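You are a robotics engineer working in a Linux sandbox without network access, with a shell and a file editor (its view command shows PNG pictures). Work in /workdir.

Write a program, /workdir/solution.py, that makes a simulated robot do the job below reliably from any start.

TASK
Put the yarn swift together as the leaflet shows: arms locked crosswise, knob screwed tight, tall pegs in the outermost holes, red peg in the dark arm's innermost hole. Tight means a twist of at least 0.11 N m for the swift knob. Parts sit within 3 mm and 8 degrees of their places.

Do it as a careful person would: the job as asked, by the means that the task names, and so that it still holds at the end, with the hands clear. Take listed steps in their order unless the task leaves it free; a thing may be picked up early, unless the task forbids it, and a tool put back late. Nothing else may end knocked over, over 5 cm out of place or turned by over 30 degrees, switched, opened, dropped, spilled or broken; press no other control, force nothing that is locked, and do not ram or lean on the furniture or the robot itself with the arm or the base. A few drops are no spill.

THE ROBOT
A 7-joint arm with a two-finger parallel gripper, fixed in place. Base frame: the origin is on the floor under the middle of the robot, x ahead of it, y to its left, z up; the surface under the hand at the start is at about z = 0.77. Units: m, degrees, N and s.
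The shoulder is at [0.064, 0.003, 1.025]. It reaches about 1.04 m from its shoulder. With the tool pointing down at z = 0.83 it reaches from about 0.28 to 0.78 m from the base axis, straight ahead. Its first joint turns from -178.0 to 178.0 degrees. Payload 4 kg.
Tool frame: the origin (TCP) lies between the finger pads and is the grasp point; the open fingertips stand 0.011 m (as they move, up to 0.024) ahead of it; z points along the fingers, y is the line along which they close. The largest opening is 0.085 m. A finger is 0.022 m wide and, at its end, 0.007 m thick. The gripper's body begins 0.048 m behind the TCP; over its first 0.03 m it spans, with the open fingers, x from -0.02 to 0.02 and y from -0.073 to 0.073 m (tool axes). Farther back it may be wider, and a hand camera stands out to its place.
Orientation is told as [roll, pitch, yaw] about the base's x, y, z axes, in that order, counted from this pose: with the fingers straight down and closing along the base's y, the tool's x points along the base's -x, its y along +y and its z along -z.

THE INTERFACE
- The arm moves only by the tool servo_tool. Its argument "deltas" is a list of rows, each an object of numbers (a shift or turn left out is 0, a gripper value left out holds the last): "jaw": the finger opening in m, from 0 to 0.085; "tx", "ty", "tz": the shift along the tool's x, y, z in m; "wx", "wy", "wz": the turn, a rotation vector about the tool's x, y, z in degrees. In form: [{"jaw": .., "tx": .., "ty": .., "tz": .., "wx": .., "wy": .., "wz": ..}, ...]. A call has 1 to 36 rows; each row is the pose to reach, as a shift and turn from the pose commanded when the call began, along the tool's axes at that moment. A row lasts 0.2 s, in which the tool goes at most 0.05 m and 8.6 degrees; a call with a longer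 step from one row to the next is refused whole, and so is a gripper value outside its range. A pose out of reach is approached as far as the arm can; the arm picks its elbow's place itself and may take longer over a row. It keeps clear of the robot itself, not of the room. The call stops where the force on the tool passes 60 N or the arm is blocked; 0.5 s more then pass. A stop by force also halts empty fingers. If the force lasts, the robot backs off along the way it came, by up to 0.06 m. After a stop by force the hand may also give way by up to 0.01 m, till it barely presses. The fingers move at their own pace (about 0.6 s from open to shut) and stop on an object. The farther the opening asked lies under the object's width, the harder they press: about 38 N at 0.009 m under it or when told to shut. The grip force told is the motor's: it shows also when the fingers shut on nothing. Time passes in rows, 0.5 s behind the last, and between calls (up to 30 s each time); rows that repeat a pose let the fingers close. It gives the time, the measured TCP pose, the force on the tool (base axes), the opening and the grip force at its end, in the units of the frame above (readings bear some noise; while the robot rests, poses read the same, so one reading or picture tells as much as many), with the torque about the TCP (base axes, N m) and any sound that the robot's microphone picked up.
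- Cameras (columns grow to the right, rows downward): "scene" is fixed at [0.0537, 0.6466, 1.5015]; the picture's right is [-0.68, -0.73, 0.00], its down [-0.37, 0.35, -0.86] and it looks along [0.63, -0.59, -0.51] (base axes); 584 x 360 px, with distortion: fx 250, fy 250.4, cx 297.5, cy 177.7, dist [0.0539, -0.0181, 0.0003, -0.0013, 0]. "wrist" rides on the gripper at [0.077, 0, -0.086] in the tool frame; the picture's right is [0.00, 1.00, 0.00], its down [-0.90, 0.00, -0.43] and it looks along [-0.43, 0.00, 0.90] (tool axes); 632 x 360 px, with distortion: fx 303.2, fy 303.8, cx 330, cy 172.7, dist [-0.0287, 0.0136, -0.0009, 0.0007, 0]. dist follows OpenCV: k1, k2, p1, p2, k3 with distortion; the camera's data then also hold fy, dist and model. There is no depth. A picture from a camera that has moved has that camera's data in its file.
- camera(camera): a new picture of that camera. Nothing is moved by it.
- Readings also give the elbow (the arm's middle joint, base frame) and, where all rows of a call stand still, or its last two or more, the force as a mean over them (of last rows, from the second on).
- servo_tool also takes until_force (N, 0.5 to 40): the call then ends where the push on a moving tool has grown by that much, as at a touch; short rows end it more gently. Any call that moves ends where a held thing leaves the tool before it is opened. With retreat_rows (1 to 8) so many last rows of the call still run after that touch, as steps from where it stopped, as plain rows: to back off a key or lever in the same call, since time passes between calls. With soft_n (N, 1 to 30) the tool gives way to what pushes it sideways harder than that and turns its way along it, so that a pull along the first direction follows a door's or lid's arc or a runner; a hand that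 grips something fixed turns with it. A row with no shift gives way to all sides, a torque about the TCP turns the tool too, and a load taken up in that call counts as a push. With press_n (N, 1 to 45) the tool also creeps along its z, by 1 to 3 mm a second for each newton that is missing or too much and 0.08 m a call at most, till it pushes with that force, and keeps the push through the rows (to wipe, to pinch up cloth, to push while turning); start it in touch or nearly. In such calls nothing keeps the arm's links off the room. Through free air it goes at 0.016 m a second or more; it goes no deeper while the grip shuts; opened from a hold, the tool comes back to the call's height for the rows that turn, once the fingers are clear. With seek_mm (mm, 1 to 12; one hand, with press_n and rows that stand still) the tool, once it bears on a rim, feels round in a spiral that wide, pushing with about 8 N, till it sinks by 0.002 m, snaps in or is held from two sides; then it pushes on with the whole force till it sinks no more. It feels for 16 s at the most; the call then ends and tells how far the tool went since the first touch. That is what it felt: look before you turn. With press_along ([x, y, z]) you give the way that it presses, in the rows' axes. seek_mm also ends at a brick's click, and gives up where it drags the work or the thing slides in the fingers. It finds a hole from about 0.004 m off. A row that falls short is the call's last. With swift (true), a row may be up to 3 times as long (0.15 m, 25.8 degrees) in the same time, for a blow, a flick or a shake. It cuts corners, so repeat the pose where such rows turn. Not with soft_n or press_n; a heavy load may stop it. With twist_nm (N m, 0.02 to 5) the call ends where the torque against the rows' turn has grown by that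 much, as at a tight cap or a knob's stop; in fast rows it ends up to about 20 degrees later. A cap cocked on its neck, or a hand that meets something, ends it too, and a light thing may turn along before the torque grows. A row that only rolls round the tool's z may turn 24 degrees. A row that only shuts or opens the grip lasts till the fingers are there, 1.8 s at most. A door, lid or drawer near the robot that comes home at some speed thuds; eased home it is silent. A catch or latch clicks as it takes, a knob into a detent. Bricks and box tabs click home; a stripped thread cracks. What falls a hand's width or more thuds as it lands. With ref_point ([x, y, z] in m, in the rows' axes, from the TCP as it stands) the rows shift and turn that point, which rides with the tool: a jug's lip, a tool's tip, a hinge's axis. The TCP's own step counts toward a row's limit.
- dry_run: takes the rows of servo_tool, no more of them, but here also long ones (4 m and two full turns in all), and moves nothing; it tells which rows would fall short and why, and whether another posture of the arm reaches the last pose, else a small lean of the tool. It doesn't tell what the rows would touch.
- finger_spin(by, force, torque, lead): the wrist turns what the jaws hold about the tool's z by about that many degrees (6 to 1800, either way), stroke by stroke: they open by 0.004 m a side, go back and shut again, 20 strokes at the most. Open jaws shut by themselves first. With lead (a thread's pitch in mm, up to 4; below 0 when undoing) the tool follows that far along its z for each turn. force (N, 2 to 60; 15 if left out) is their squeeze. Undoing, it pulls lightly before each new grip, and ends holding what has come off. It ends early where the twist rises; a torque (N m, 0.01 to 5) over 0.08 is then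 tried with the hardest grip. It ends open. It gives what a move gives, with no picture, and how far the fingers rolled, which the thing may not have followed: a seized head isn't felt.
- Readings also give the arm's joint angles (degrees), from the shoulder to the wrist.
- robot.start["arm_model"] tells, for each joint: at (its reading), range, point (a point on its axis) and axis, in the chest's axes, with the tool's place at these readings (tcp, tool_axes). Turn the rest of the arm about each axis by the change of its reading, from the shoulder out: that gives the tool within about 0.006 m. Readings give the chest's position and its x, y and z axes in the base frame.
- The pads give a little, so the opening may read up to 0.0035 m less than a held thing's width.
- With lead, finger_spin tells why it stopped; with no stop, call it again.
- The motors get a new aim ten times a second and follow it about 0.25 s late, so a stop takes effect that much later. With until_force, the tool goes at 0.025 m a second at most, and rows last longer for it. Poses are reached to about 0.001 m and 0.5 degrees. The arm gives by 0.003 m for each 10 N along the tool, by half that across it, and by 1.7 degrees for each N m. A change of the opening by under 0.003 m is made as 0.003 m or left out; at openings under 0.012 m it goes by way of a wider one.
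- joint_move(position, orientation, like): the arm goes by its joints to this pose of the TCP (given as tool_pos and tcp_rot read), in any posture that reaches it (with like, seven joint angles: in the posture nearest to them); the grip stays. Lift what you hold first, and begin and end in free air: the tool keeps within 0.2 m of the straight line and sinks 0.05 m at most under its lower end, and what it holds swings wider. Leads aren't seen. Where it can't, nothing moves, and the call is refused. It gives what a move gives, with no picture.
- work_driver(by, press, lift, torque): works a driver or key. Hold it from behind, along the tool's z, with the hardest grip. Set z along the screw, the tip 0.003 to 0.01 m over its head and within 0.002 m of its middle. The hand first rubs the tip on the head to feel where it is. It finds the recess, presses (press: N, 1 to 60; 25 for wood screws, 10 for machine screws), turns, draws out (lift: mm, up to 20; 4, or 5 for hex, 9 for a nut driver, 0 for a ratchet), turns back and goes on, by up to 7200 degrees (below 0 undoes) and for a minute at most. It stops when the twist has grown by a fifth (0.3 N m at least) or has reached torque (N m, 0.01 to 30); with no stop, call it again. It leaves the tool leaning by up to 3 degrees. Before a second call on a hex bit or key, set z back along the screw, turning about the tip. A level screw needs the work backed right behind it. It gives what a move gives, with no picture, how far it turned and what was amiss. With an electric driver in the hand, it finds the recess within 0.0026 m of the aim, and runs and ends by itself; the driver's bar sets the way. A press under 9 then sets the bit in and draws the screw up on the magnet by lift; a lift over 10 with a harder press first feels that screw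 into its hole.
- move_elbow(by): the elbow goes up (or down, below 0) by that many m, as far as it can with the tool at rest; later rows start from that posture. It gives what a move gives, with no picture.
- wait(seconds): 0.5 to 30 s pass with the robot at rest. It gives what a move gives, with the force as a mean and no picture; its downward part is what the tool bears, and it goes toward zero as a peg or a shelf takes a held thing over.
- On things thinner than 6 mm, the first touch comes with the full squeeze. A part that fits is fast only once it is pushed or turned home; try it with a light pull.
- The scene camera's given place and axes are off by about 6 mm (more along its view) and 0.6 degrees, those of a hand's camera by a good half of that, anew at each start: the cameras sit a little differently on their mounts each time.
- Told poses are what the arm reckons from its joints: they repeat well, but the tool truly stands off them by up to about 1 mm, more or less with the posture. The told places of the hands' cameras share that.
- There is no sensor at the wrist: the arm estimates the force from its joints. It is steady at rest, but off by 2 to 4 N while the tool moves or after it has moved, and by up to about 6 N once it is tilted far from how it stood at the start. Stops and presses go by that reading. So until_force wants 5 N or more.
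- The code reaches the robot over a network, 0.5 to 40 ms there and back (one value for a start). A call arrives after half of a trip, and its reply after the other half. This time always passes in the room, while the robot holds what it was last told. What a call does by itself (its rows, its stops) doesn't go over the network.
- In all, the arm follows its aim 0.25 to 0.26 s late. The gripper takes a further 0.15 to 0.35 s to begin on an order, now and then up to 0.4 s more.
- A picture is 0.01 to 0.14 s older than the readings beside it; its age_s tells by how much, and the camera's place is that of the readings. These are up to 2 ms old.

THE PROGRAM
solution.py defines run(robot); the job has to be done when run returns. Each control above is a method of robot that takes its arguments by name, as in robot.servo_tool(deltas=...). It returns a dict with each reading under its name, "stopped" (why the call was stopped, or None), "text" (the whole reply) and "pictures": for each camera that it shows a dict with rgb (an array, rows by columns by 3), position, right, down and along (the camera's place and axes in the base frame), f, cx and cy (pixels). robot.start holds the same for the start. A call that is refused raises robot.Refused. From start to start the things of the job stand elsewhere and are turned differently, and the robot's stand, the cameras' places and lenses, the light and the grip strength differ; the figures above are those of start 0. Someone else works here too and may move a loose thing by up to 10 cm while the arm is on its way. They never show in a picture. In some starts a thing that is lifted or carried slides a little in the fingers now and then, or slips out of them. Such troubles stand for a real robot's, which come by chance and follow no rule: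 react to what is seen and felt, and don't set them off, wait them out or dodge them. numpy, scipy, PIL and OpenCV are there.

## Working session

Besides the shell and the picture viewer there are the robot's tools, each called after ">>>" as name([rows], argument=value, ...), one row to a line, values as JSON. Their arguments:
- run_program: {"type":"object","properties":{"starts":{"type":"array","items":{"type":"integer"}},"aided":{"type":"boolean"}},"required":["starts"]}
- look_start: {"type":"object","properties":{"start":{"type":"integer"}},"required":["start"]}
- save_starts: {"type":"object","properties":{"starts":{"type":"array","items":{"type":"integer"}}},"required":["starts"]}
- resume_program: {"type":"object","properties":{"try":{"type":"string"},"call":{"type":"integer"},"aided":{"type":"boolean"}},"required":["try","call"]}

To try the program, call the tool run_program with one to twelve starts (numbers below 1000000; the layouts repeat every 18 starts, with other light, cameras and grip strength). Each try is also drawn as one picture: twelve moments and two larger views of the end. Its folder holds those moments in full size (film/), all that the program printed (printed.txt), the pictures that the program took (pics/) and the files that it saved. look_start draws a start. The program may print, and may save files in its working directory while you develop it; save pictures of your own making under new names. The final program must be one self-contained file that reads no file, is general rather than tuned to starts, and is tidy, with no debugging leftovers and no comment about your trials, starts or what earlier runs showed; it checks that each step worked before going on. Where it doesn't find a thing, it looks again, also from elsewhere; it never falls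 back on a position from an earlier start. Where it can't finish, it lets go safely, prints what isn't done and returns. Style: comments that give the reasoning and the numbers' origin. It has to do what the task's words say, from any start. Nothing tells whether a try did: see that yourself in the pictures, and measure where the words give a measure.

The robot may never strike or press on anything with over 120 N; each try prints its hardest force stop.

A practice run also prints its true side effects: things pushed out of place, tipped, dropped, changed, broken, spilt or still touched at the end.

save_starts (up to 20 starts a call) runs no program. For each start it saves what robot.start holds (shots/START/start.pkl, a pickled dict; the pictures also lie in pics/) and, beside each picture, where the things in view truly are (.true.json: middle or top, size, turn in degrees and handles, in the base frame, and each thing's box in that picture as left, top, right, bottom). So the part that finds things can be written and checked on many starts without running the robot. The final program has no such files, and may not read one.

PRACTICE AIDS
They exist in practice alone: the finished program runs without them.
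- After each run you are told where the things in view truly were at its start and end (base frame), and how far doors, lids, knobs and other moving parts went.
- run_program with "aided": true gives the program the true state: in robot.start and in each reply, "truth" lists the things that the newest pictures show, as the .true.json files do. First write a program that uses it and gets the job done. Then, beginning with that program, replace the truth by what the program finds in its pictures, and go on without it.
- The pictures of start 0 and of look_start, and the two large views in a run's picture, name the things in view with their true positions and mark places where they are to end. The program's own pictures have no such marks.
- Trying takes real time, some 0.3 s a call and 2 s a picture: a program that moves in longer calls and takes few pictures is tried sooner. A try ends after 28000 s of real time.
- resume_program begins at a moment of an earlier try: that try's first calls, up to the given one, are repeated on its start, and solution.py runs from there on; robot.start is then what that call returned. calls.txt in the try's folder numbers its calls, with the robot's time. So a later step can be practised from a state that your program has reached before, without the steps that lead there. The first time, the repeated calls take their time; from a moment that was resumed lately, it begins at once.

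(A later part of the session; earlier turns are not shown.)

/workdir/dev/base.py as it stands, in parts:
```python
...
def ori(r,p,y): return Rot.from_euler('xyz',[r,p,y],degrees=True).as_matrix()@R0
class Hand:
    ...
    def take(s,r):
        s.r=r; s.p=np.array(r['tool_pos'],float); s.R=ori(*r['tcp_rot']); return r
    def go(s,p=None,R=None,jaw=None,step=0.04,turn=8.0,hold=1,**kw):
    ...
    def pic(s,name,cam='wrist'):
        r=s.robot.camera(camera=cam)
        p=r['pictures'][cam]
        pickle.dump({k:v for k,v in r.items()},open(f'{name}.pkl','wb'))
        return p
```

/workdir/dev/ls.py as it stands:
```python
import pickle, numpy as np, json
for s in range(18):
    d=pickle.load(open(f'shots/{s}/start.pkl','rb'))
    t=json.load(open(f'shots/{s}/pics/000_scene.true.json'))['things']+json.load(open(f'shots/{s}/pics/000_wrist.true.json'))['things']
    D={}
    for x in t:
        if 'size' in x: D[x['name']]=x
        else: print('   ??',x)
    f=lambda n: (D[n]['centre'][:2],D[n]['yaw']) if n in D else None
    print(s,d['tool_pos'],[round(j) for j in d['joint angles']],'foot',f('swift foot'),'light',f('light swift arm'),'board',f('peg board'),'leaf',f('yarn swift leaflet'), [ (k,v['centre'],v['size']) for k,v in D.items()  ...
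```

>>> run_program(starts=[0], aided=true)

```text
start 0: the program ran to its end; ended at 22 s after 23 calls; force stops 0; side effects: none; picture: runs/003_start0/film.png
truly, at the start (base frame, m): swift foot middle [0.438, -0.022, 0.823], turned -76.0 degrees; brass bearing disc middle [0.521, 0.398, 0.802], turned -85.0 degrees; light swift arm middle [0.672, -0.38, 0.799], turned -1.0 degrees; dark swift arm middle [0.674, -0.314, 0.799], turned -1.0 degrees; white collar middle [0.528, 0.31, 0.801], turned -85.0 degrees; tall swift peg middle [0.376, 0.417, 0.842], turned -85.0 degrees; tall swift peg middle [0.38, 0.368, 0.842], turned -85.0 degrees; tall swift peg middle [0.384, 0.318, 0.842], turned -85.0 degrees; tall swift peg middle [0.388, 0.268, 0.842], turned -85.0 degrees; short red peg middle [0.445, 0.408, 0.812], turned -85.0 degrees; swift knob middle [0.452, 0.328, 0.811], turned -85.0 degrees; yarn swift leaflet middle [0.839, -0.001, 0.903], turned -99.0 degrees; peg board middle [0.47, 0.35, 0.783], turned -85.0 degrees
truly, at the end (base frame, m): swift foot middle [0.438, -0.022, 0.823], turned -76.0 degrees; brass bearing disc middle [0.521, 0.398, 0.802], turned -85.0 degrees; light swift arm middle [0.672, -0.38, 0.799], turned -1.0 degrees; dark swift arm middle [0.674, -0.314, 0.799], turned -1.0 degrees; white collar middle [0.528, 0.31, 0.801], turned -85.0 degrees; tall swift peg middle [0.376, 0.417, 0.842], turned -85.0 degrees; tall swift peg middle [0.38, 0.368, 0.842], turned -85.0 degrees; tall swift peg middle [0.384, 0.318, 0.842], turned -85.0 degrees; tall swift peg middle [0.388, 0.268, 0.842], turned -85.0 degrees; short red peg middle [0.445, 0.408, 0.812], turned -85.0 degrees; swift knob middle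 [0.452, 0.328, 0.811], turned -85.0 degrees; arm rest board middle [0.673, -0.347, 0.78], turned -91.0 degrees; yarn swift leaflet middle [0.839, -0.001, 0.903], turned -99.0 degrees
5.5, -57.9, 94.7, 64.3, 45.1, 106.4, 115.6]
elbow: [0.413, -0.0151, 1.2539]
out of reach, approached as far as the arm can: row 7 (row 7: joint 1 at its end (1 is at the shoulder); short by 0.015 m and 1.0 degrees)
joints allow a turn about the tool's z of: [290.0, -60.0]
chest position: [0.0003, -0.0002, 1.0247]
chest axes: [[1.0, 0.0001, -0.0001], [-0.0001, 1.0, 0.0], [0.0001, 0.0, 1.0]]
time: 15.8
tool_pos: [0.4786, 0.2612, 1.0107]
tcp_rot: [0.2, 14.4, -0.6]
force: [-1.7, 1.8, 2.2]
moment: [-0.27, -0.52, 0.18]
gripper_width: 0.0851
grip_force: 0.0
joint angles: [175.5, -57.8, 94.8, 65.0, 45.3, 105.5, 114.8]
elbow: [0.413, -0.0151, 1.2539]
out of reach, approached as far as the arm can: row 1 (row 1: joint 1 at its end (1 is at the shoulder); short by 0.033 m and 4.0 degrees)
joints allow a turn about the tool's z of: [290.0, -60.0]
chest position: [0.0002, -0.0002, 1.0247]
chest axes: [[1.0, 0.0, 0.0], [0.0, 1.0, 0.0], [0.0, 0.0, 1.0]]
time: 17.9
tool_pos: [0.4409, -0.0001, 0.9483]
tcp_rot: [0.2, -0.3, 0.1]
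force: [-0.6, 1.8, 1.7]
moment: [-0.33, -0.17, 0.01]
gripper_width: 0.0851
grip_force: 0.0
joint angles: [127.3, -57.3, 78.6, 108.6, 55.7, 88.8, 121.1]
elbow: [0.2809, -0.273, 1.258]
joints allow a turn about the tool's z of: [350.0, -70.0]
chest position: [0.0002, -0.0002, 1.0247]
chest axes: [[1.0, -0.0001, 0.0], [0.0001, 1.0, 0.0], [0.0, 0.0, 1.0]]
time: 21.1
tool_pos: [0.6166, -0.2664, 0.9873]
tcp_rot: [0.1, -0.1, -0.1]
force: [0.9, 1.6, 0.4]
moment: [-0.24, -0.03, 0.06]
gripper_width: 0.0851
grip_force: 0.1
joint angles: [132.9, -74.0, 67.2, 49.0, 92.3, 117.4, 175.3]
elbow: [0.341, -0.289, 1.1459]
out of reach, approached as far as the arm can: row 9 (row 9: joint 6, 7 at its end (1 is at the shoulder); short by 0.024 m and 0.0 degrees)
joints allow a turn about the tool's z of: [350.0, 0.0]
chest position: [0.0002, -0.0002, 1.0247]
chest axes: [[1.0, 0.0, 0.0], [0.0, 1.0, 0.0], [0.0, 0.0, 1.0]]
time: 21.8
tool_pos: [0.6166, -0.2663, 0.9875]
tcp_rot: [0.1, -0.1, -0.1]
force: [0.9, 1.5, 0.4]
moment: [-0.24, -0.03, 0.07]
gripper_width: 0.0851
grip_force: 0.1
joint angles: [132.9, -74.0, 67.2, 49.0, 92.3, 117.4, 175.3]
elbow: [0.341, -0.289, 1.1459]
out of reach, approached as far as the arm can: row 1 (row 1: joint 6, 7 at its end (1 is at the shoulder); short by 0.008 m and 8.0 degrees)
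joints allow a turn about the tool's z of: [350.0, 0.0]
chest position: [0.0002, -0.0002, 1.0247]
chest axes: [[1.0, 0.0, 0.0], [0.0, 1.0, 0.0], [0.0, 0.0, 1.0]]
```

```bash
cd /workdir; ls runs/003_start0 runs/003_start0/*/; head -60 runs/003_start0/printed.txt; cat runs/003_start0/calls.txt
```

```text
runs/003_start0:
a0.pkl
arm0.pkl
arm1.pkl
board0.pkl
board1.pkl
calls.txt
film
film.png
foot0.pkl
leaf0.pkl
leaf1.pkl
leaf2.pkl
leaf3.pkl
leaf4.pkl
pics
printed.txt
solution.py

runs/003_start0/film/:
00_0s.png
01_0s.png
02_7s.png
03_7s.png
04_7s.png
05_13s.png
06_13s.png
07_21s.png
08_21s.png
09_21s.png
10_22s.png
11_22s.png

runs/003_start0/pics/:
000_scene.json
000_scene.png
000_wrist.json
000_wrist.png
002_wrist.json
002_wrist.png
004_wrist.json
004_wrist.png
006_wrist.json
006_wrist.png
009_wrist.json
009_wrist.png
011_wrist.json
011_wrist.png
013_wrist.json
013_wrist.png
017_wrist.json
017_wrist.png
019_wrist.json
019_wrist.png
021_wrist.json
021_wrist.png
024_wrist.json
024_wrist.png
026_wrist.json
026_wrist.png
dict_keys(['stopped', 'text', 'time', 'tool_pos', 'tcp_rot', 'force', 'moment', 'gripper_width', 'grip_force', 'joint angles', 'elbow', 'chest position', 'chest axes', 'truth', 'pictures', 'arm_model'])
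time: 1.5
tool_pos: [0.4996, 0.0006, 1.1003]
tcp_rot: [-0.1, -30.1, -0.1]
force: [1.7, 1.5, 0.4]
moment: [-0.19, 0.22, -0.24]
gripper_width: 0.0851
grip_force: 0.1
joint angles: [112.1, -43.5, 60.2, 108.3, 62.1, 79.0, 122.4]
elbow: [0.176, -0.2619, 1.334]
joints allow a turn about the tool's z of: [350.0, -60.0]
chest position: [0.0002, -0.0002, 1.0247]
chest axes: [[1.0, 0.0, 0.0], [0.0, 1.0, 0.0], [0.0, 0.0, 1.0]]
dict_keys(['stopped', 'text', 'time', 'tool_pos', 'tcp_rot', 'force', 'moment', 'gripper_width', 'grip_force', 'joint angles', 'elbow', "joints allow a turn about the tool's z of", 'chest position', 'chest axes', 'truth', 'pictures']) dict_keys([])
time: 3.6
tool_pos: [0.6999, 0.0005, 1.0285]
tcp_rot: [0.0, -29.9, -8.9]
force: [-0.8, 0.0, 2.5]
moment: [-0.04, -0.04, 0.0]
gripper_width: 0.0851
grip_force: 0.2
joint angles: [141.1, -53.0, 92.8, 83.8, 77.5, 74.0, 123.5]
elbow: [0.326, -0.199, 1.2831]
joints allow a turn about the tool's z of: [340.0, -50.0]
chest position: [0.0002, -0.0002, 1.0247]
chest axes: [[1.0, 0.0, 0.0], [0.0, 1.0, 0.0], [0.0, 0.0, 1.0]]
time: 5.0
tool_pos: [0.7599, 0.0997, 1.0502]
tcp_rot: [0.0, -29.9, -8.8]
force: [0.0, 2.1, 0.2]
moment: [-0.27, 0.08, -0.19]
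gripper_width: 0.0851
grip_force: 0.0
joint angles: [161.5, -55.3, 99.0, 63.3, 79.1, 80.1, 126.3]
elbow: [0.3888, -0.0969, 1.2689]
joints allow a turn about the tool's z of: [310.0, -50.0]
chest position: [0.0002, -0.0002, 1.0247]
chest axes: [[1.0, 0.0001, 0.0], [-0.0001, 1.0, 0.0], [0.0, 0.0, 1.0]]
time: 6.8
tool_pos: [0.7592, -0.1, 1.0501]
tcp_rot: [0.0, -30.0, -9.2]
force: [-1.1, 2.0, 1.3]
moment: [-0.29, -0.01, -0.19]
gripper_width: 0.0851
grip_force: 0.0
joint angles: [139.3, -57.4, 93.1, 66.0, 76.5, 76.0, 142.9]
elbow: [0.334, -0.22, 1.2569]
joints allow a turn about the tool's z of: [350.0, -30.0]
chest position: [0.0002, -0.0002, 1.0247]
chest axes: [[1.0, -0.0001, 0.0], [0.0001, 1.0, 0.0], [0.0, 0.0, 1.0]]
time: 8.8
tool_pos: [0.7208, 0.1003, 0.96]
tcp_rot: [-0.1, -30.1, -8.8]
force: [0.0, 0.0, -0.6]
moment: [-0.09, -0.11, -0.01]
gripper_width: 0.0851
grip_force: 0.0
joint angles: [155.9, -58.2, 100.6, 83.2, 85.1, 72.4, 110.9]
elbow: [0.3889, -0.1328, 1.2518]
joints allow a turn about the tool's z of: [300.0, -60.0]
1 1.5 s servo_tool
2 1.6 s camera
3 3.6 s servo_tool
4 3.6 s camera
5 5.0 s servo_tool
6 5.0 s camera
7 6.8 s servo_tool
8 6.8 s camera
9 8.8 s servo_tool
10 8.8 s camera
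11 10.8 s servo_tool
12 10.8 s camera
13 13.0 s servo_tool
14 15.1 s servo_tool
15 15.1 s camera
16 15.8 s servo_tool
17 15.8 s camera
18 17.9 s servo_tool
19 17.9 s camera
20 21.1 s servo_tool
21 21.1 s camera
22 21.8 s servo_tool
23 21.9 s camera
```

View /workdir/runs/003_start0/film.png

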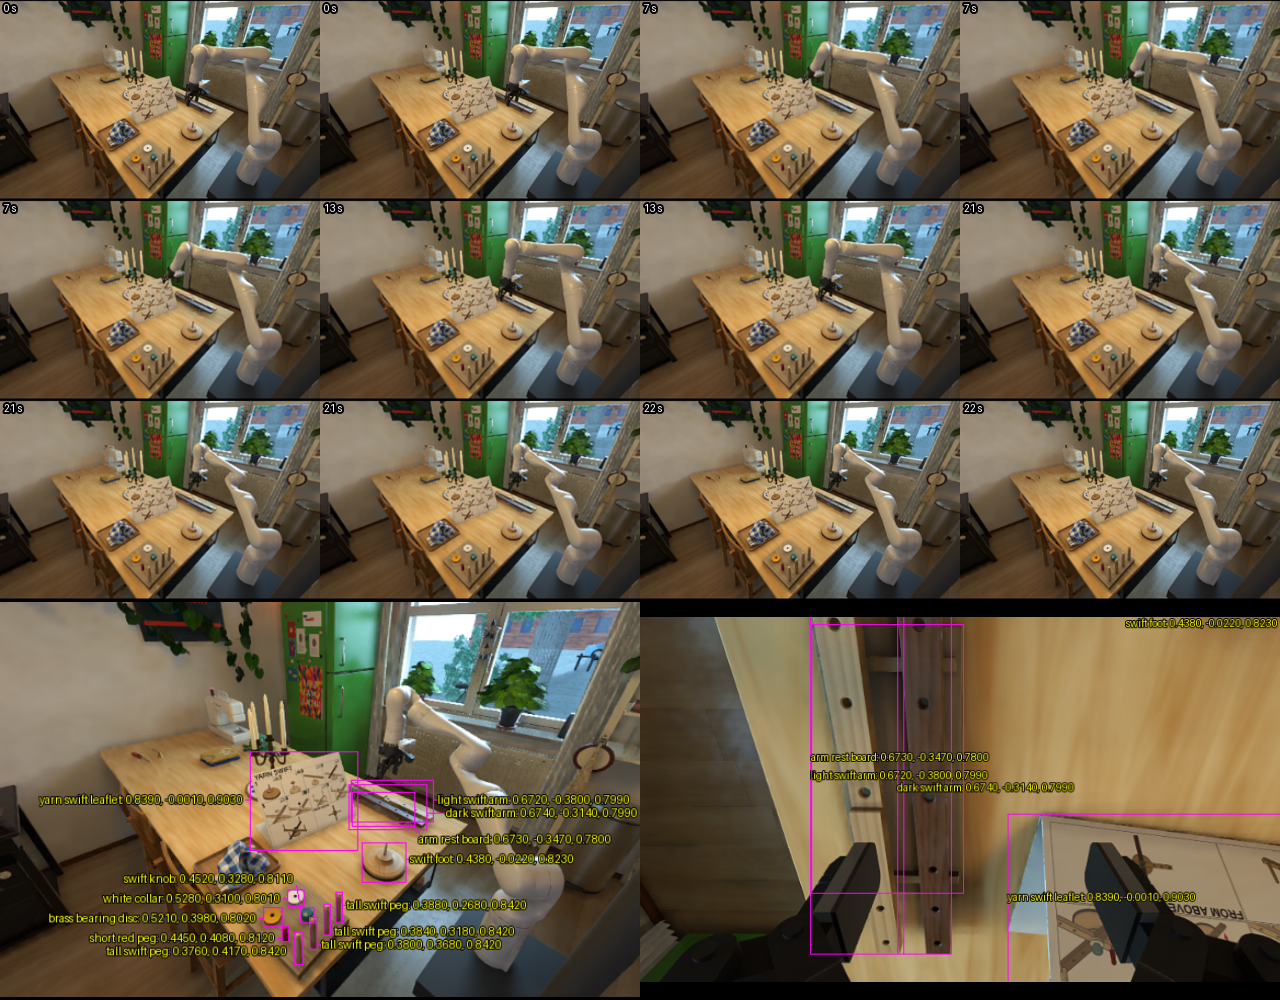

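```bash
cd /workdir; cat > dev/show.py <<'E'
import sys,pickle,cv2,numpy as np
def load(f):
    if f.endswith('pkl'):
        return list(pickle.load(open(f,'rb'))['pictures'].values())[0]['rgb'][:,:,::-1].copy()
    return cv2.imread(f)
import argparse
a=argparse.ArgumentParser(); a.add_argument('files',nargs='+'); a.add_argument('-o',default='dev/v.png'); a.add_argument('-s',type=float,default=1); a.add_argument('-c',type=int,default=2); a.add_argument('-r',action='store_true'); a.add_argument('-g',type=float,default=1); a.add_argument('--crop',type=int,nargs=4)
a=a.parse_args()
ims=[]
for f in a.files:
    im=load(f)
    if a.crop: x0,y0,x1,y1=a.crop; im=im[y0:y1,x0:x1]
    if a.r: im=im[::-1,::-1].copy()
    im=cv2.resize(im,None,fx=a.s,fy=a.s,interpolation=cv2.INTER_CUBIC)
    im=np.clip(im*a.g,0,255).astype(np.uint8)
    cv2.putText(im,'/'.join(f.split('/')[-3:]).replace('runs/','').replace('pics/','')[:-4],(3,12),0,0.45,(0,255,255),1)
    ims.append(im)
H=max(i.shape[0] for i in ims);W=max(i.shape[1] for i in ims)
ims=[np.pad(i,((0,H-i.shape[0]),(0,W-i.shape[1]),(0,0))) for i in ims]
while len(ims)%a.c: ims.append(np.zeros_like(ims[0]))
cv2.imwrite(a.o,np.vstack([np.hstack(ims[i:i+a.c]) for i in range(0,len(ims),a.c)]))
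E
python3 dev/show.py runs/003_start0/leaf{0,1,2,3}.pkl -r -s 1.5 -g 1.4
```

```text
(no output)
```

View /workdir/dev/v.png

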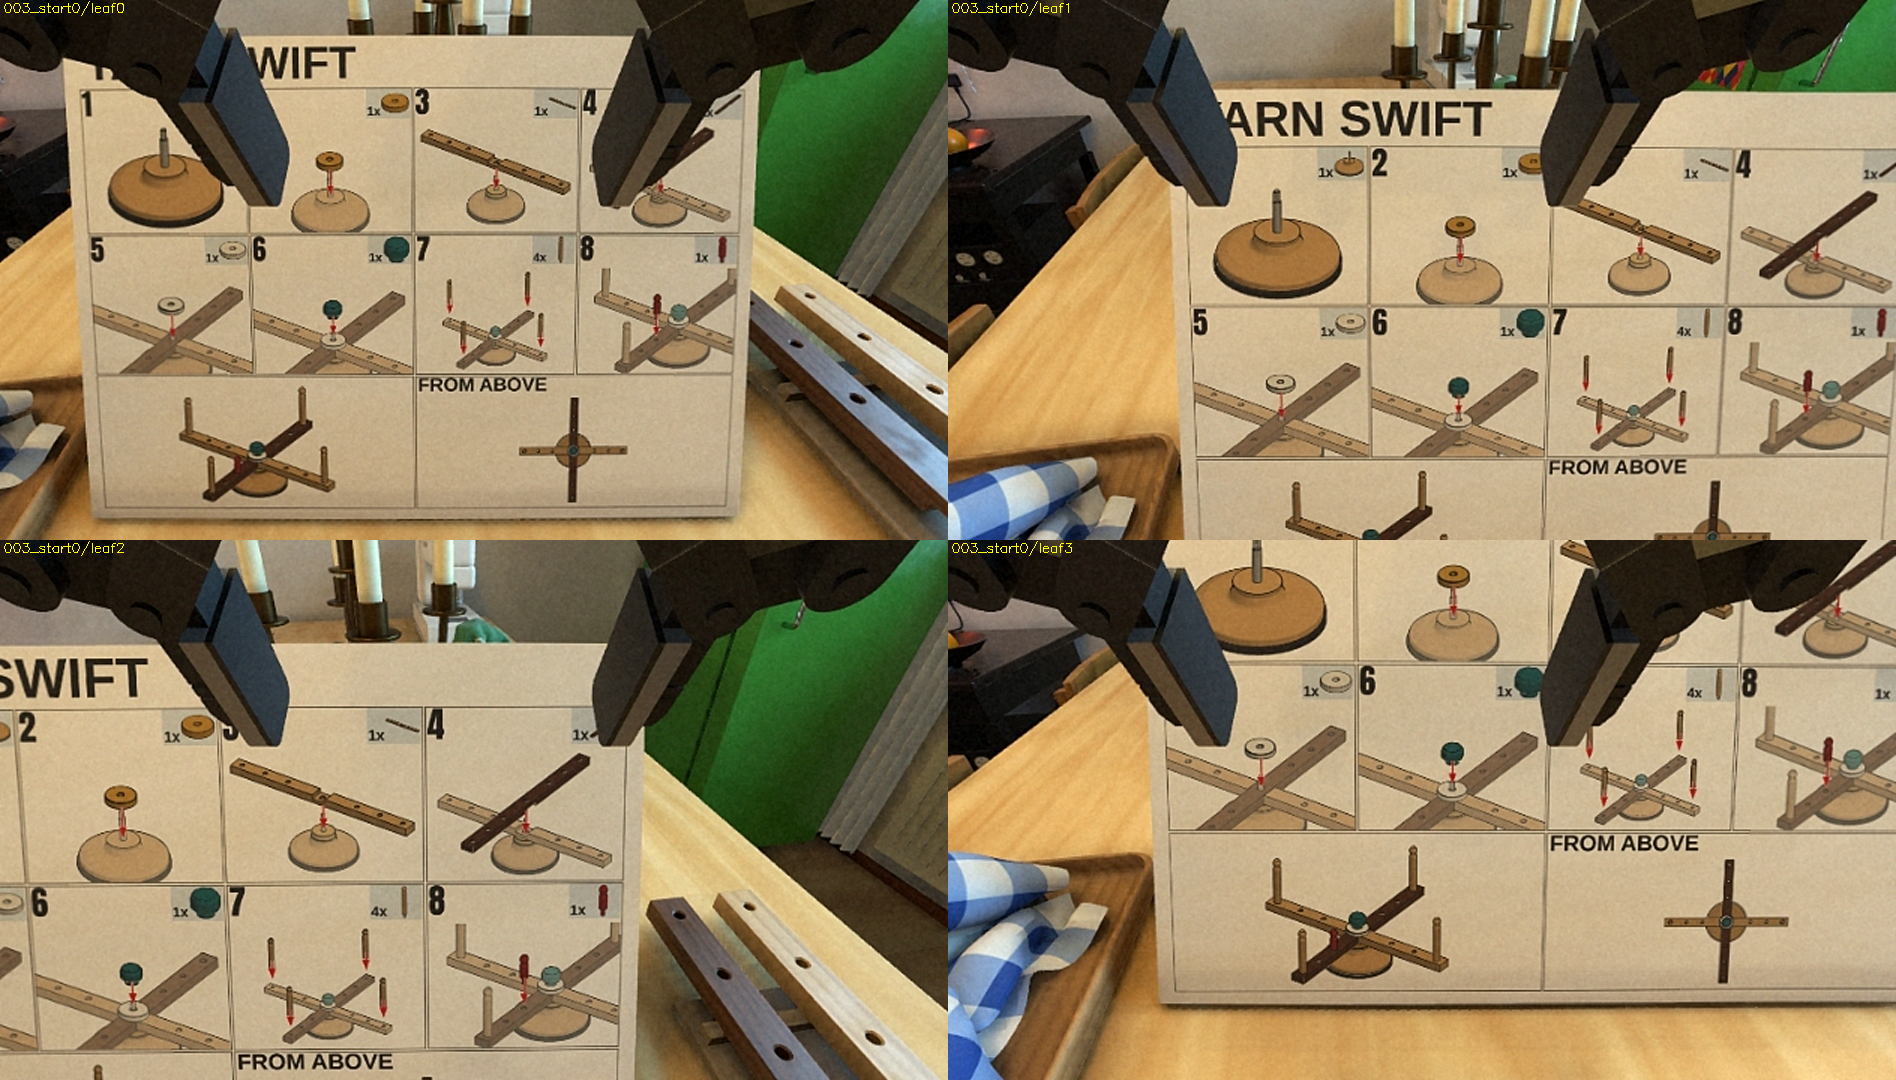

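```bash
cd /workdir; cat dev/base.py > solution.py; cat >> solution.py <<'E'
def run(robot):
    h=Hand(robot)
    r=h.go([0.45,0,1.12]);
    r=h.take(robot.joint_move(position=[0.45,0,1.12],orientation=[0,0,180],like=[0,15,0,85,0,80,0])); print(r['text'])
    def v(name,p,o):
        r=h.go(p,ori(*o)); print(name,r['tool_pos'],r['tcp_rot'],r['joint angles'],[l for l in r['text'].split('\n') if 'reach' in l]); h.pic(name)
    v('all0',[0.45,0,1.12],(0,0,180))
    v('all1',[0.50,0,1.15],(0,25,180))
    v('board0',[0.45,0.35,1.0],(0,0,180))
    v('board1',[0.45,0.35,0.94],(0,0,180))
    v('board2',[0.53,0.35,0.87],(0,0,180))
    v('board3',[0.48,0.35,0.90],(0,-30,180))
    v('board4',[0.48,0.35,1.0],(0,0,180))
    v('foot0',[0.44,-0.02,1.0],(0,0,180))
    v('foot1',[0.44,-0.02,0.90],(0,0,180))
    v('foot2',[0.47,-0.02,0.88],(0,-35,180))
    v('foot3',[0.47,-0.02,1.0],(0,0,180))
    v('arm0',[0.67,-0.35,1.0],(0,0,180))
    v('arm1',[0.67,-0.35,0.87],(0,0,180))
    v('arm2',[0.67,-0.35,0.95],(0,0,90))
    v('arm3',[0.67,-0.35,0.85],(0,0,90))
    v('arm4',[0.67,-0.35,0.95],(0,0,180))
    v('arm5',[0.67,-0.35,0.95],(0,0,-90))
    v('arm6',[0.67,-0.35,0.85],(0,0,-90))
    v('arm7',[0.62,-0.30,0.85],(0,-30,-90))
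E
```

```text
(no output)
```

>>> run_program(starts=[0], aided=true)

```text
start 0: the program ran to its end; ended at 49 s after 40 calls; force stops 0; side effects: none; picture: runs/004_start0/film.png
truly, at the start (base frame, m): swift foot middle [0.438, -0.022, 0.823], turned -76.0 degrees; brass bearing disc middle [0.521, 0.398, 0.802], turned -85.0 degrees; light swift arm middle [0.672, -0.38, 0.799], turned -1.0 degrees; dark swift arm middle [0.674, -0.314, 0.799], turned -1.0 degrees; white collar middle [0.528, 0.31, 0.801], turned -85.0 degrees; tall swift peg middle [0.376, 0.417, 0.842], turned -85.0 degrees; tall swift peg middle [0.38, 0.368, 0.842], turned -85.0 degrees; tall swift peg middle [0.384, 0.318, 0.842], turned -85.0 degrees; tall swift peg middle [0.388, 0.268, 0.842], turned -85.0 degrees; short red peg middle [0.445, 0.408, 0.812], turned -85.0 degrees; swift knob middle [0.452, 0.328, 0.811], turned -85.0 degrees; yarn swift leaflet middle [0.839, -0.001, 0.903], turned -99.0 degrees; peg board middle [0.47, 0.35, 0.783], turned -85.0 degrees
truly, at the end (base frame, m): swift foot middle [0.438, -0.022, 0.823], turned -76.0 degrees; brass bearing disc middle [0.521, 0.398, 0.802], turned -85.0 degrees; light swift arm middle [0.672, -0.38, 0.799], turned -1.0 degrees; dark swift arm middle [0.674, -0.314, 0.799], turned -1.0 degrees; white collar middle [0.528, 0.31, 0.801], turned -85.0 degrees; tall swift peg middle [0.376, 0.417, 0.842], turned -85.0 degrees; tall swift peg middle [0.38, 0.368, 0.842], turned -85.0 degrees; tall swift peg middle [0.384, 0.318, 0.842], turned -85.0 degrees; tall swift peg middle [0.388, 0.268, 0.842], turned -85.0 degrees; short red peg middle [0.445, 0.408, 0.812], turned -85.0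 degrees; swift knob middle [0.452, 0.328, 0.811], turned -85.0 degrees; arm rest board middle [0.673, -0.347, 0.78], turned -91.0 degrees; crockery board middle [0.505, -0.29, 0.51], turned 180.0 degrees; yarn swift leaflet middle [0.839, -0.001, 0.903], turned -99.0 degrees; brown boiled egg middle [0.4, -0.29, 0.535], turned 180.0 degrees
.0002, -0.0002, 1.0247]
chest axes: [[1.0, 0.0, 0.0], [0.0, 1.0, 0.0], [0.0, 0.0, 1.0]]
all0 [0.4498, 0.0002, 1.1202] [0.0, 0.1, 179.7] [1.0, 10.2, 1.4, 81.5, -0.2, 88.2, 0.1] []
all1 [0.5005, -0.0005, 1.1502] [0.0, 24.8, -179.9] [0.7, -0.5, 1.1, 93.1, -0.2, 62.6, 0.6] []
board0 [0.4505, 0.3507, 0.999] [0.2, -0.1, 179.8] [34.0, 32.5, -13.9, 71.7, 7.6, 76.8, -47.8] []
board1 [0.4495, 0.3493, 0.9404] [-0.1, 0.1, -179.9] [33.0, 34.8, -14.9, 79.3, 9.2, 66.9, -48.8] []
board2 [0.5301, 0.3507, 0.8695] [-0.1, 0.1, -179.9] [30.1, 47.0, -13.0, 69.5, 10.5, 64.5, -43.4] []
board3 [0.4801, 0.3498, 0.9008] [-0.1, -30.2, -180.0] [25.6, 61.7, -18.6, 40.9, -1.9, 103.1, -38.2] []
board4 [0.48, 0.3503, 1.0002] [0.1, 0.2, 180.0] [32.4, 35.4, -14.3, 66.5, 8.6, 78.9, -45.8] []
foot0 [0.4399, -0.0208, 0.9993] [0.1, -0.1, 180.0] [-10.2, 13.1, -8.6, 100.7, 2.2, 66.5, 0.9] []
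foot1 [0.4403, -0.0186, 0.9006] [-0.2, 0.0, 180.0] [-9.3, 20.7, -8.0, 111.2, 3.5, 48.4, -0.6] []
foot2 [0.4695, -0.0202, 0.8799] [0.2, -35.0, 180.0] [-4.7, 49.8, -5.4, 72.0, 4.2, 93.5, -1.1] []
foot3 [0.4702, -0.0202, 1.0002] [0.1, -0.1, -179.9] [-8.6, 16.9, -7.5, 95.4, 2.4, 67.9, 0.6] []
arm0 [0.655, -0.3274, 0.9988] [-0.3, 0.3, -179.9] [-29.2, 66.8, -2.9, 1.4, 2.4, 111.7, 29.0] ['out of reach, approached as far as the arm can: row 10 (row 10: joint 4 at its end (1 is at the shoulder); short by 0.027 m and 0.0 degrees)']
arm1 [0.6692, -0.3507, 0.8696] [0.3, 0.1, -180.0] [-30.3, 67.2, -1.9, 24.6, 2.0, 88.1, 29.5] []
arm2 [0.6694, -0.3487, 0.9396] [-0.2, 0.4, 101.1] [-29.6, 71.3, 15.0, 1.7, -14.7, 106.7, -48.8] ['out of reach, approached as far as the arm can: row 11 (row 11: joint 4 at its end (1 is at the shoulder); short by 0.005 m and 4.0 degrees)']
arm3 [0.6695, -0.3495, 0.8496] [0.1, -0.2, 89.9] [-26.8, 67.9, 15.6, 26.8, -14.6, 86.4, -56.2] []
arm4 [0.6674, -0.3489, 0.9457] [0.5, 0.3, 176.2] [-29.6, 70.8, 18.2, 1.5, -17.7, 107.3, 26.4] ['out of reach, approached as far as the arm can: row 12 (row 12: joint 4 at its end (1 is at the shoulder); short by 0.005 m and 4.0 degrees)']
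arm5 [0.668, -0.3483, 0.9477] [0.6, -0.1, -105.6] [-29.3, 70.5, 42.3, 1.2, -42.1, 108.0, 104.5] ['out of reach, approached as far as the arm can: row 11 (row 11: joint 4 at its end (1 is at the shoulder); short by 0.003 m and 8.0 degrees)']
arm6 [0.6701, -0.35, 0.8502] [0.2, 0.3, -89.9] [-22.1, 69.4, 40.9, 27.5, -38.1, 89.1, 129.8] []
arm7 [0.6201, -0.2996, 0.85] [0.0, -30.0, -89.9] [12.8, 60.5, 58.4, 76.8, -26.3, 50.0, 125.8] []
```

```bash
cd /workdir; python3 dev/show.py runs/004_start0/{board0,board1,board2,board3,foot1,foot2}.pkl -s 1.5 -g 1.2;  python3 dev/show.py runs/004_start0/{arm0,arm1,arm3,arm5,arm6,arm7}.pkl -s 1.5 -g 1.2 -o dev/v2.png
```

```text
(no output)
```

View /workdir/dev/v.png

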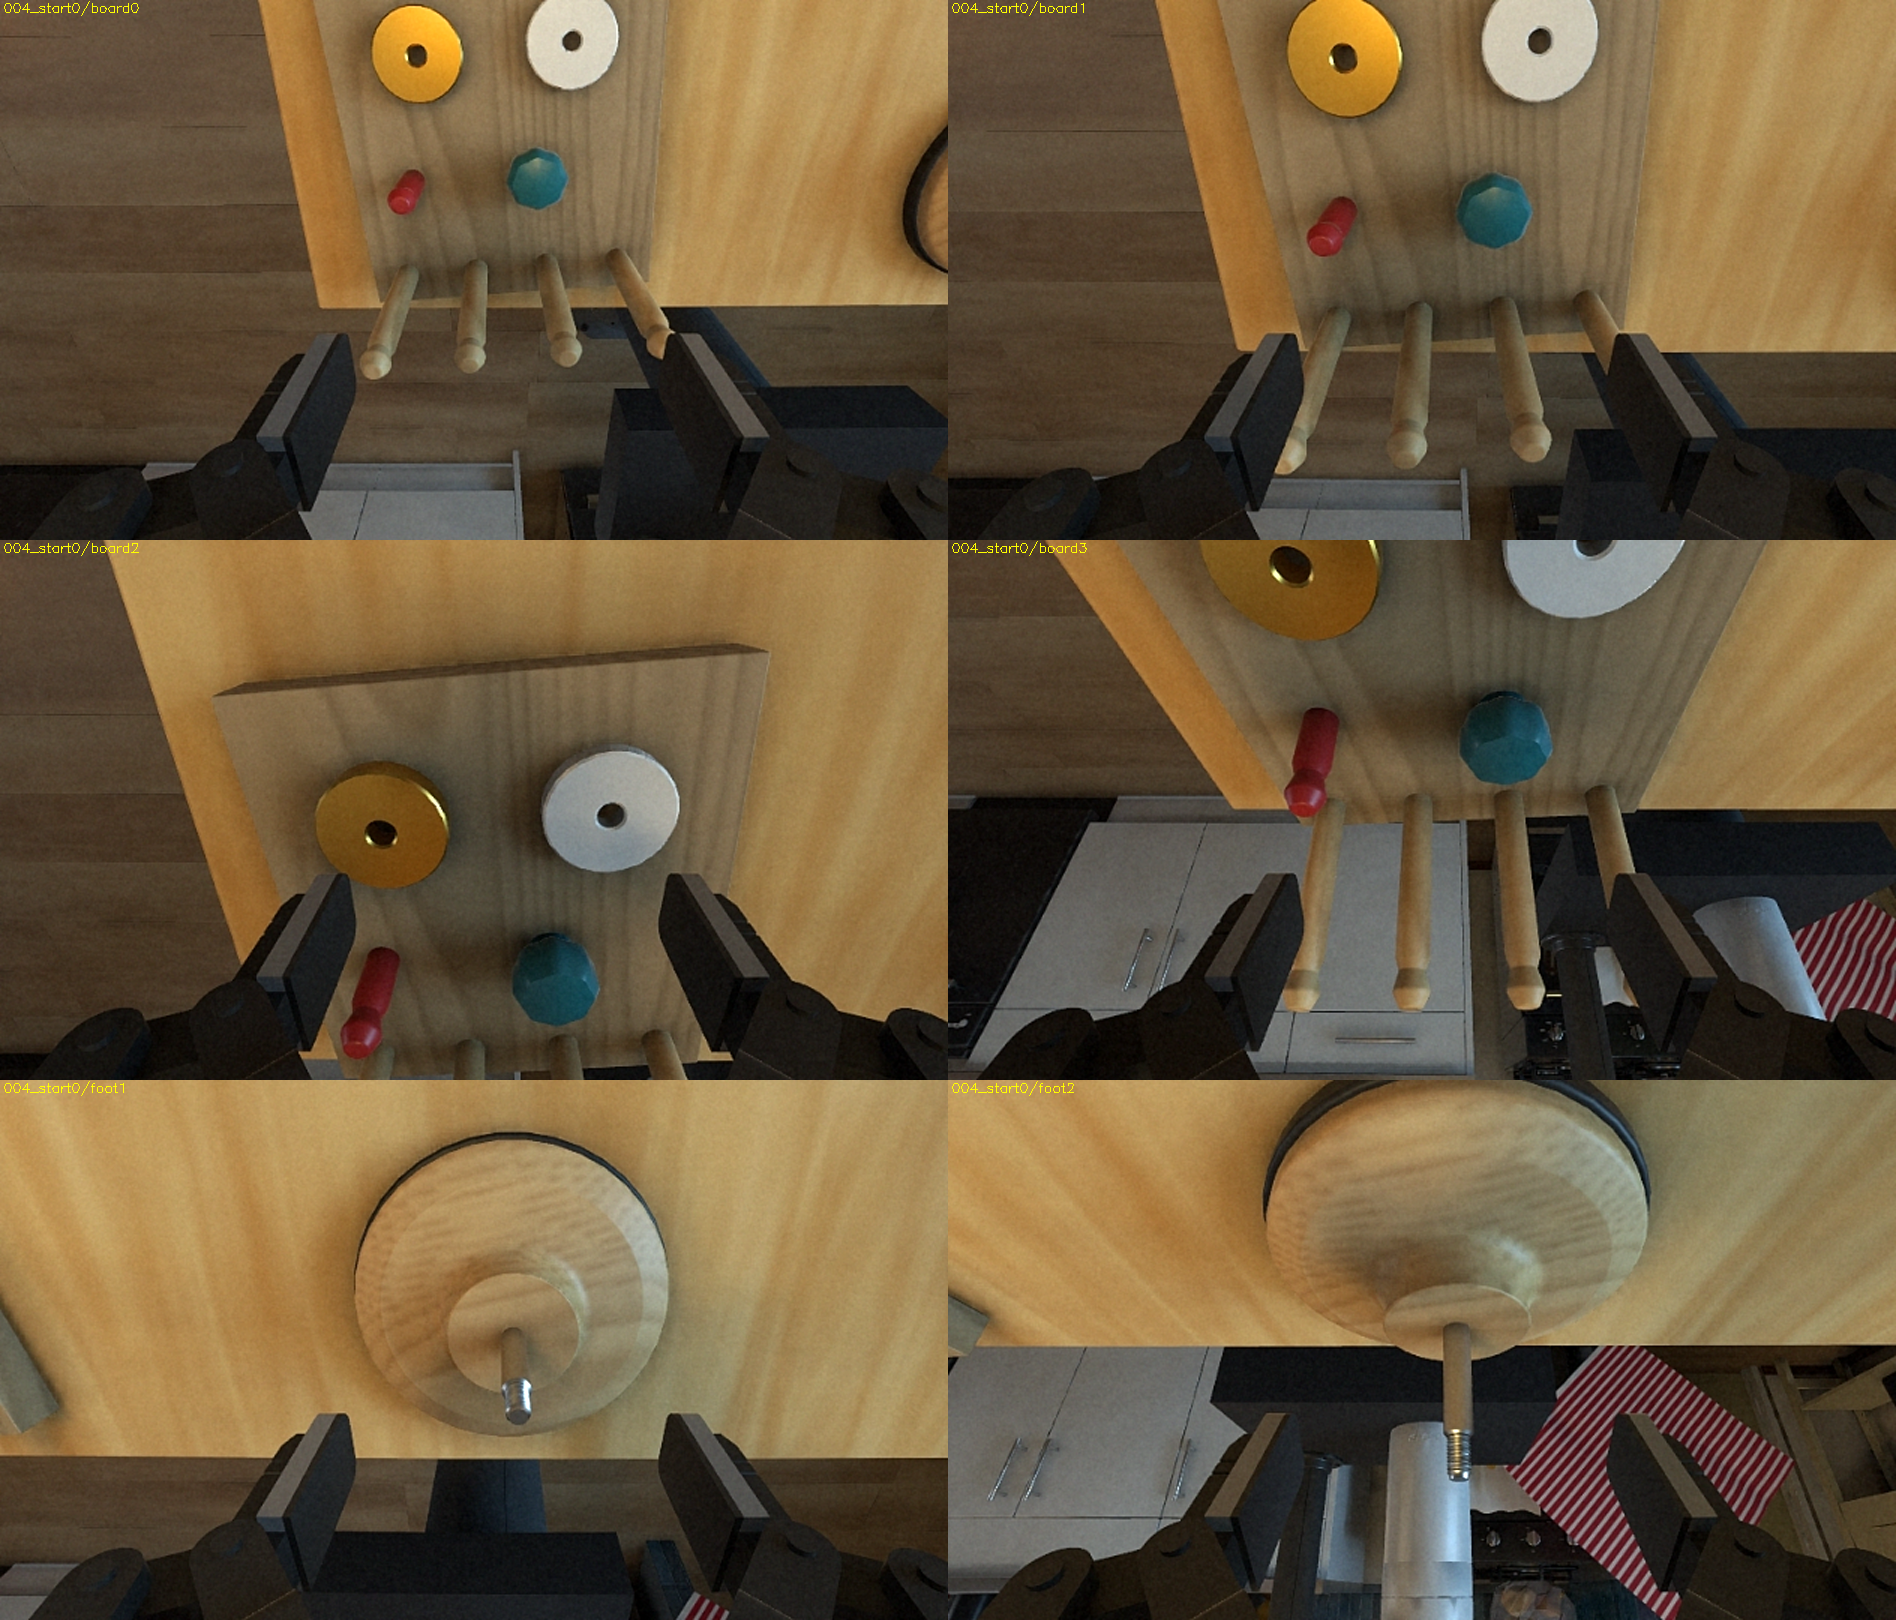

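View /workdir/dev/v2.png

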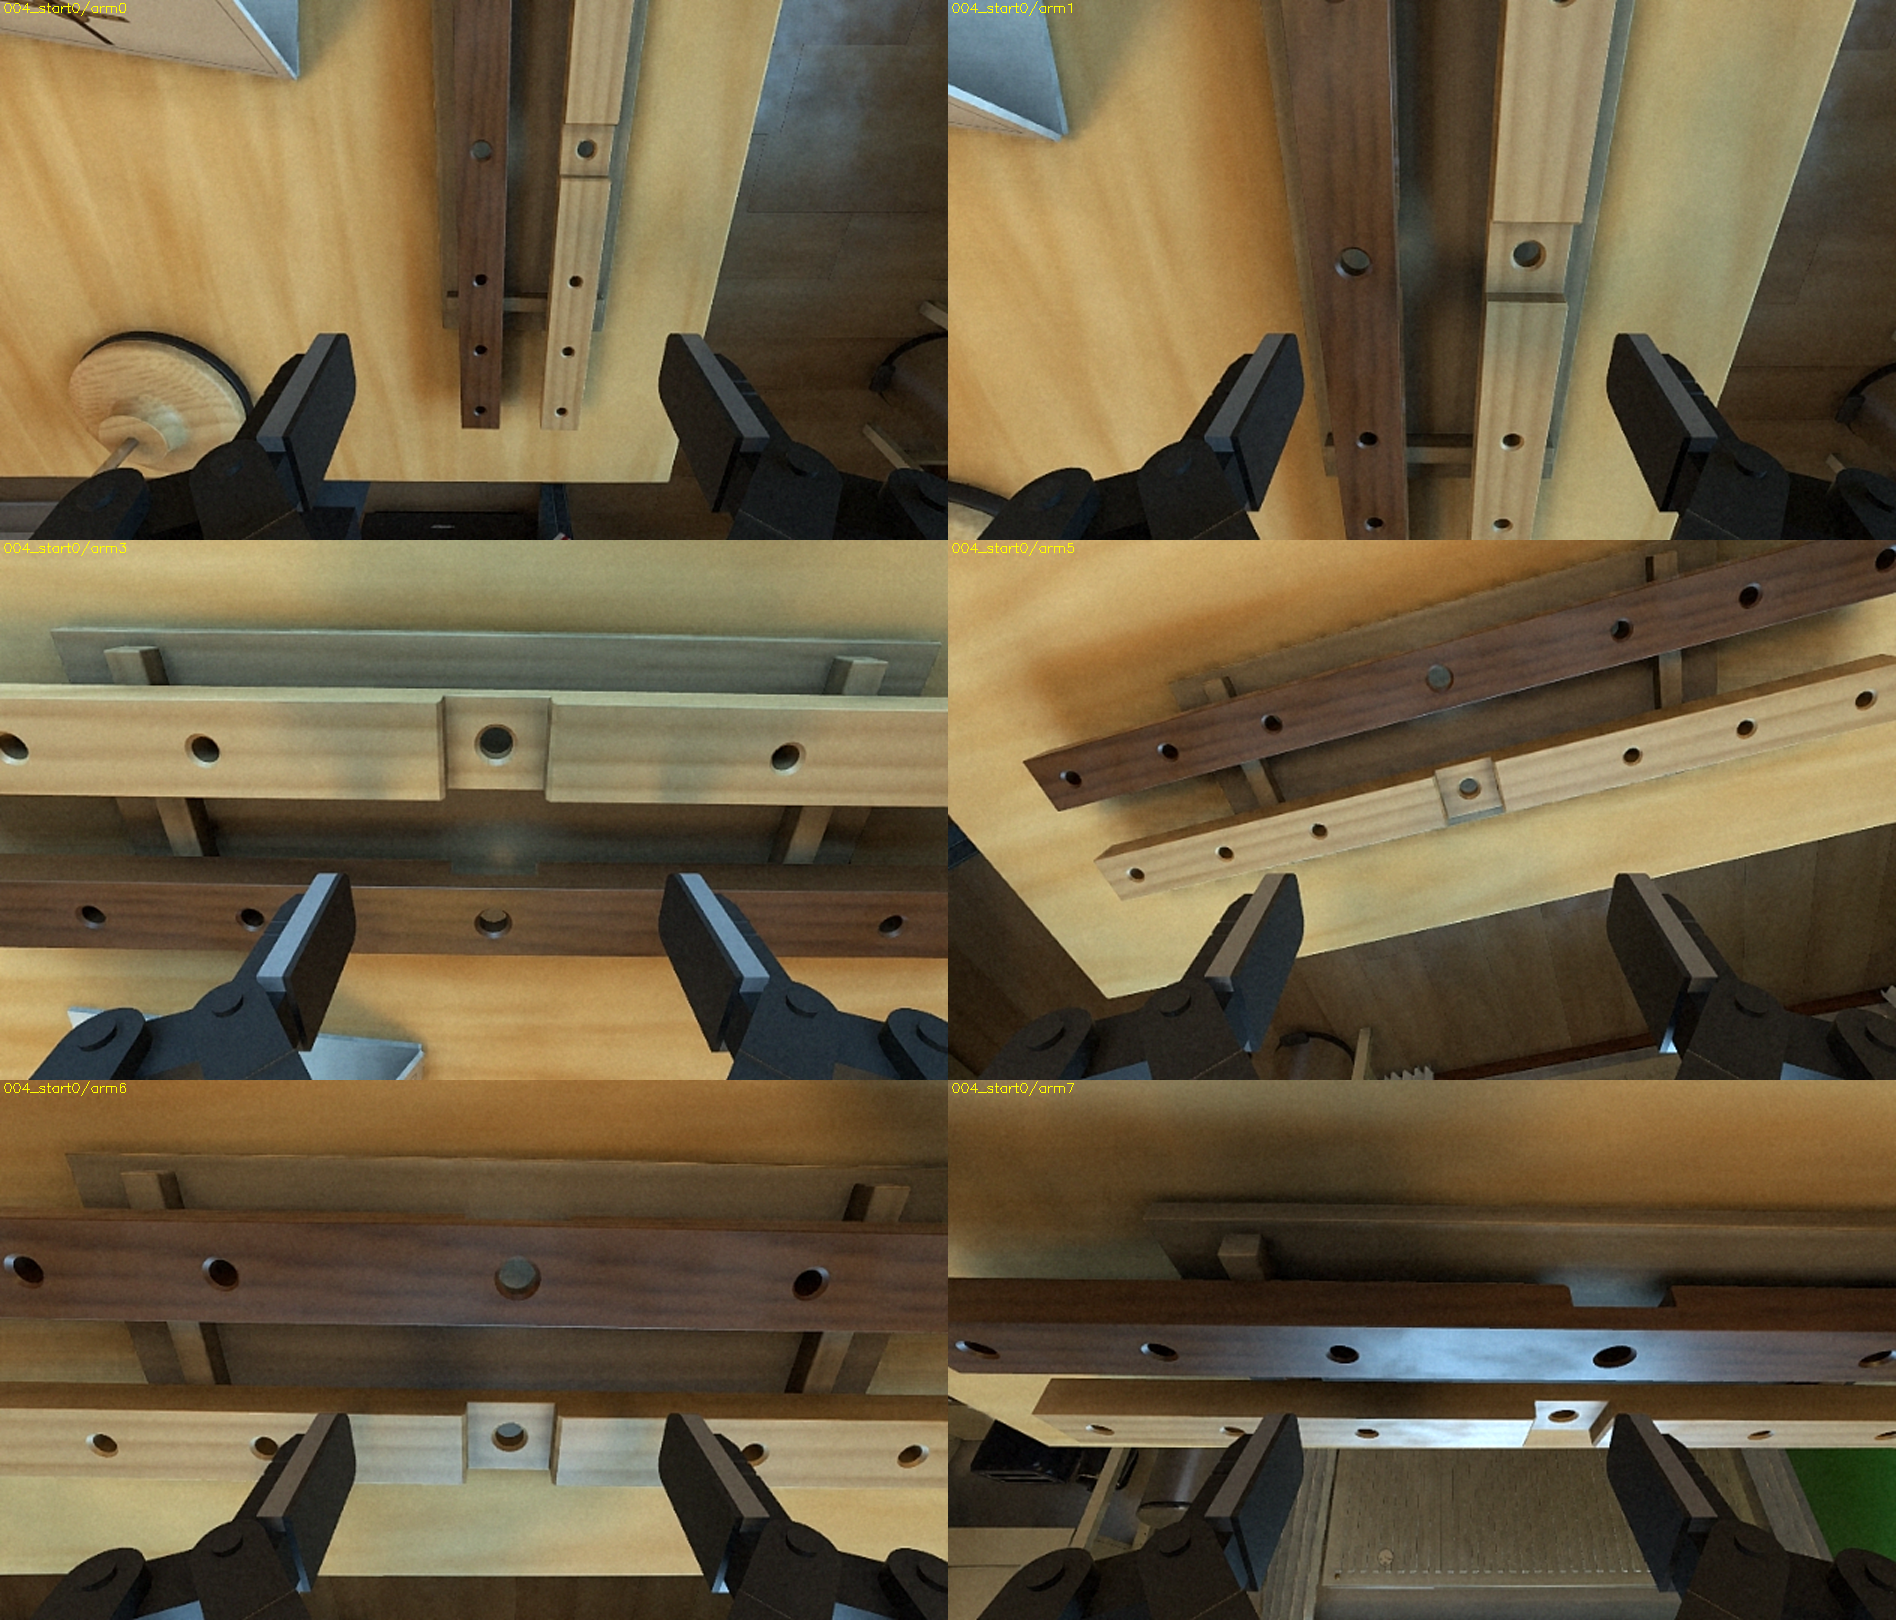

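```bash
cd /workdir
cat dev/base.py > solution.py; cat >> solution.py <<'E'
def run(robot):
    h=Hand(robot)
    r=h.go([0.45,0,1.12]);
    r=h.take(robot.joint_move(position=[0.45,0,1.12],orientation=[0,0,180],like=[0,15,0,85,0,80,0]))
    def v(name,p,o,n=1,jaw=None):
        for i in range(n):
            r=h.go(p,ori(*o),jaw=jaw); print(name,np.round((h.p-p)*1000,1),r['tcp_rot'],r['force'],r['moment'],r['gripper_width'],[l for l in r['text'].split('\n') if 'reach' in l])
        if n>1:
            r=robot.wait(seconds=1); print('  wait',np.round((np.array(r['tool_pos'])-p)*1000,1),r['tcp_rot'],r['force'])
        h.pic(name)
    k=0
    for z in (1.0,0.91):
      for y in (180,90,30,180,270,330,180):
        if y==180 and k: h.go(R=ori(0,0,(90 if k%7==3 else 270))) if k%7 else None
        v(f'cal{k:02d}',[0.44,-0.02,z],(0,0,y),n=4 if k%3==0 else 1); k+=1
    for j in (0.07,0.05,0.03,0.015,0.0,0.085):
        h.go(jaw=j); v(f'jaw{int(j*1000):02d}',[0.44,-0.02,0.91],(0,0,180))
    v('side0',[0.47,-0.02,0.87],(0,-40,180))
    v('side1',[0.44,-0.02,0.90],(0,0,180))
    v('side2',[0.44,0.02,0.84],(45,0,180)) if False else None
    v('up',[0.47,0.35,1.0],(0,0,180))
    for k,y in enumerate((180,120,60,120,180,240,300)):
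        v(f'brd{k}',[0.49,0.35,0.95],(0,0,y))
E
```

```text
(no output)
```

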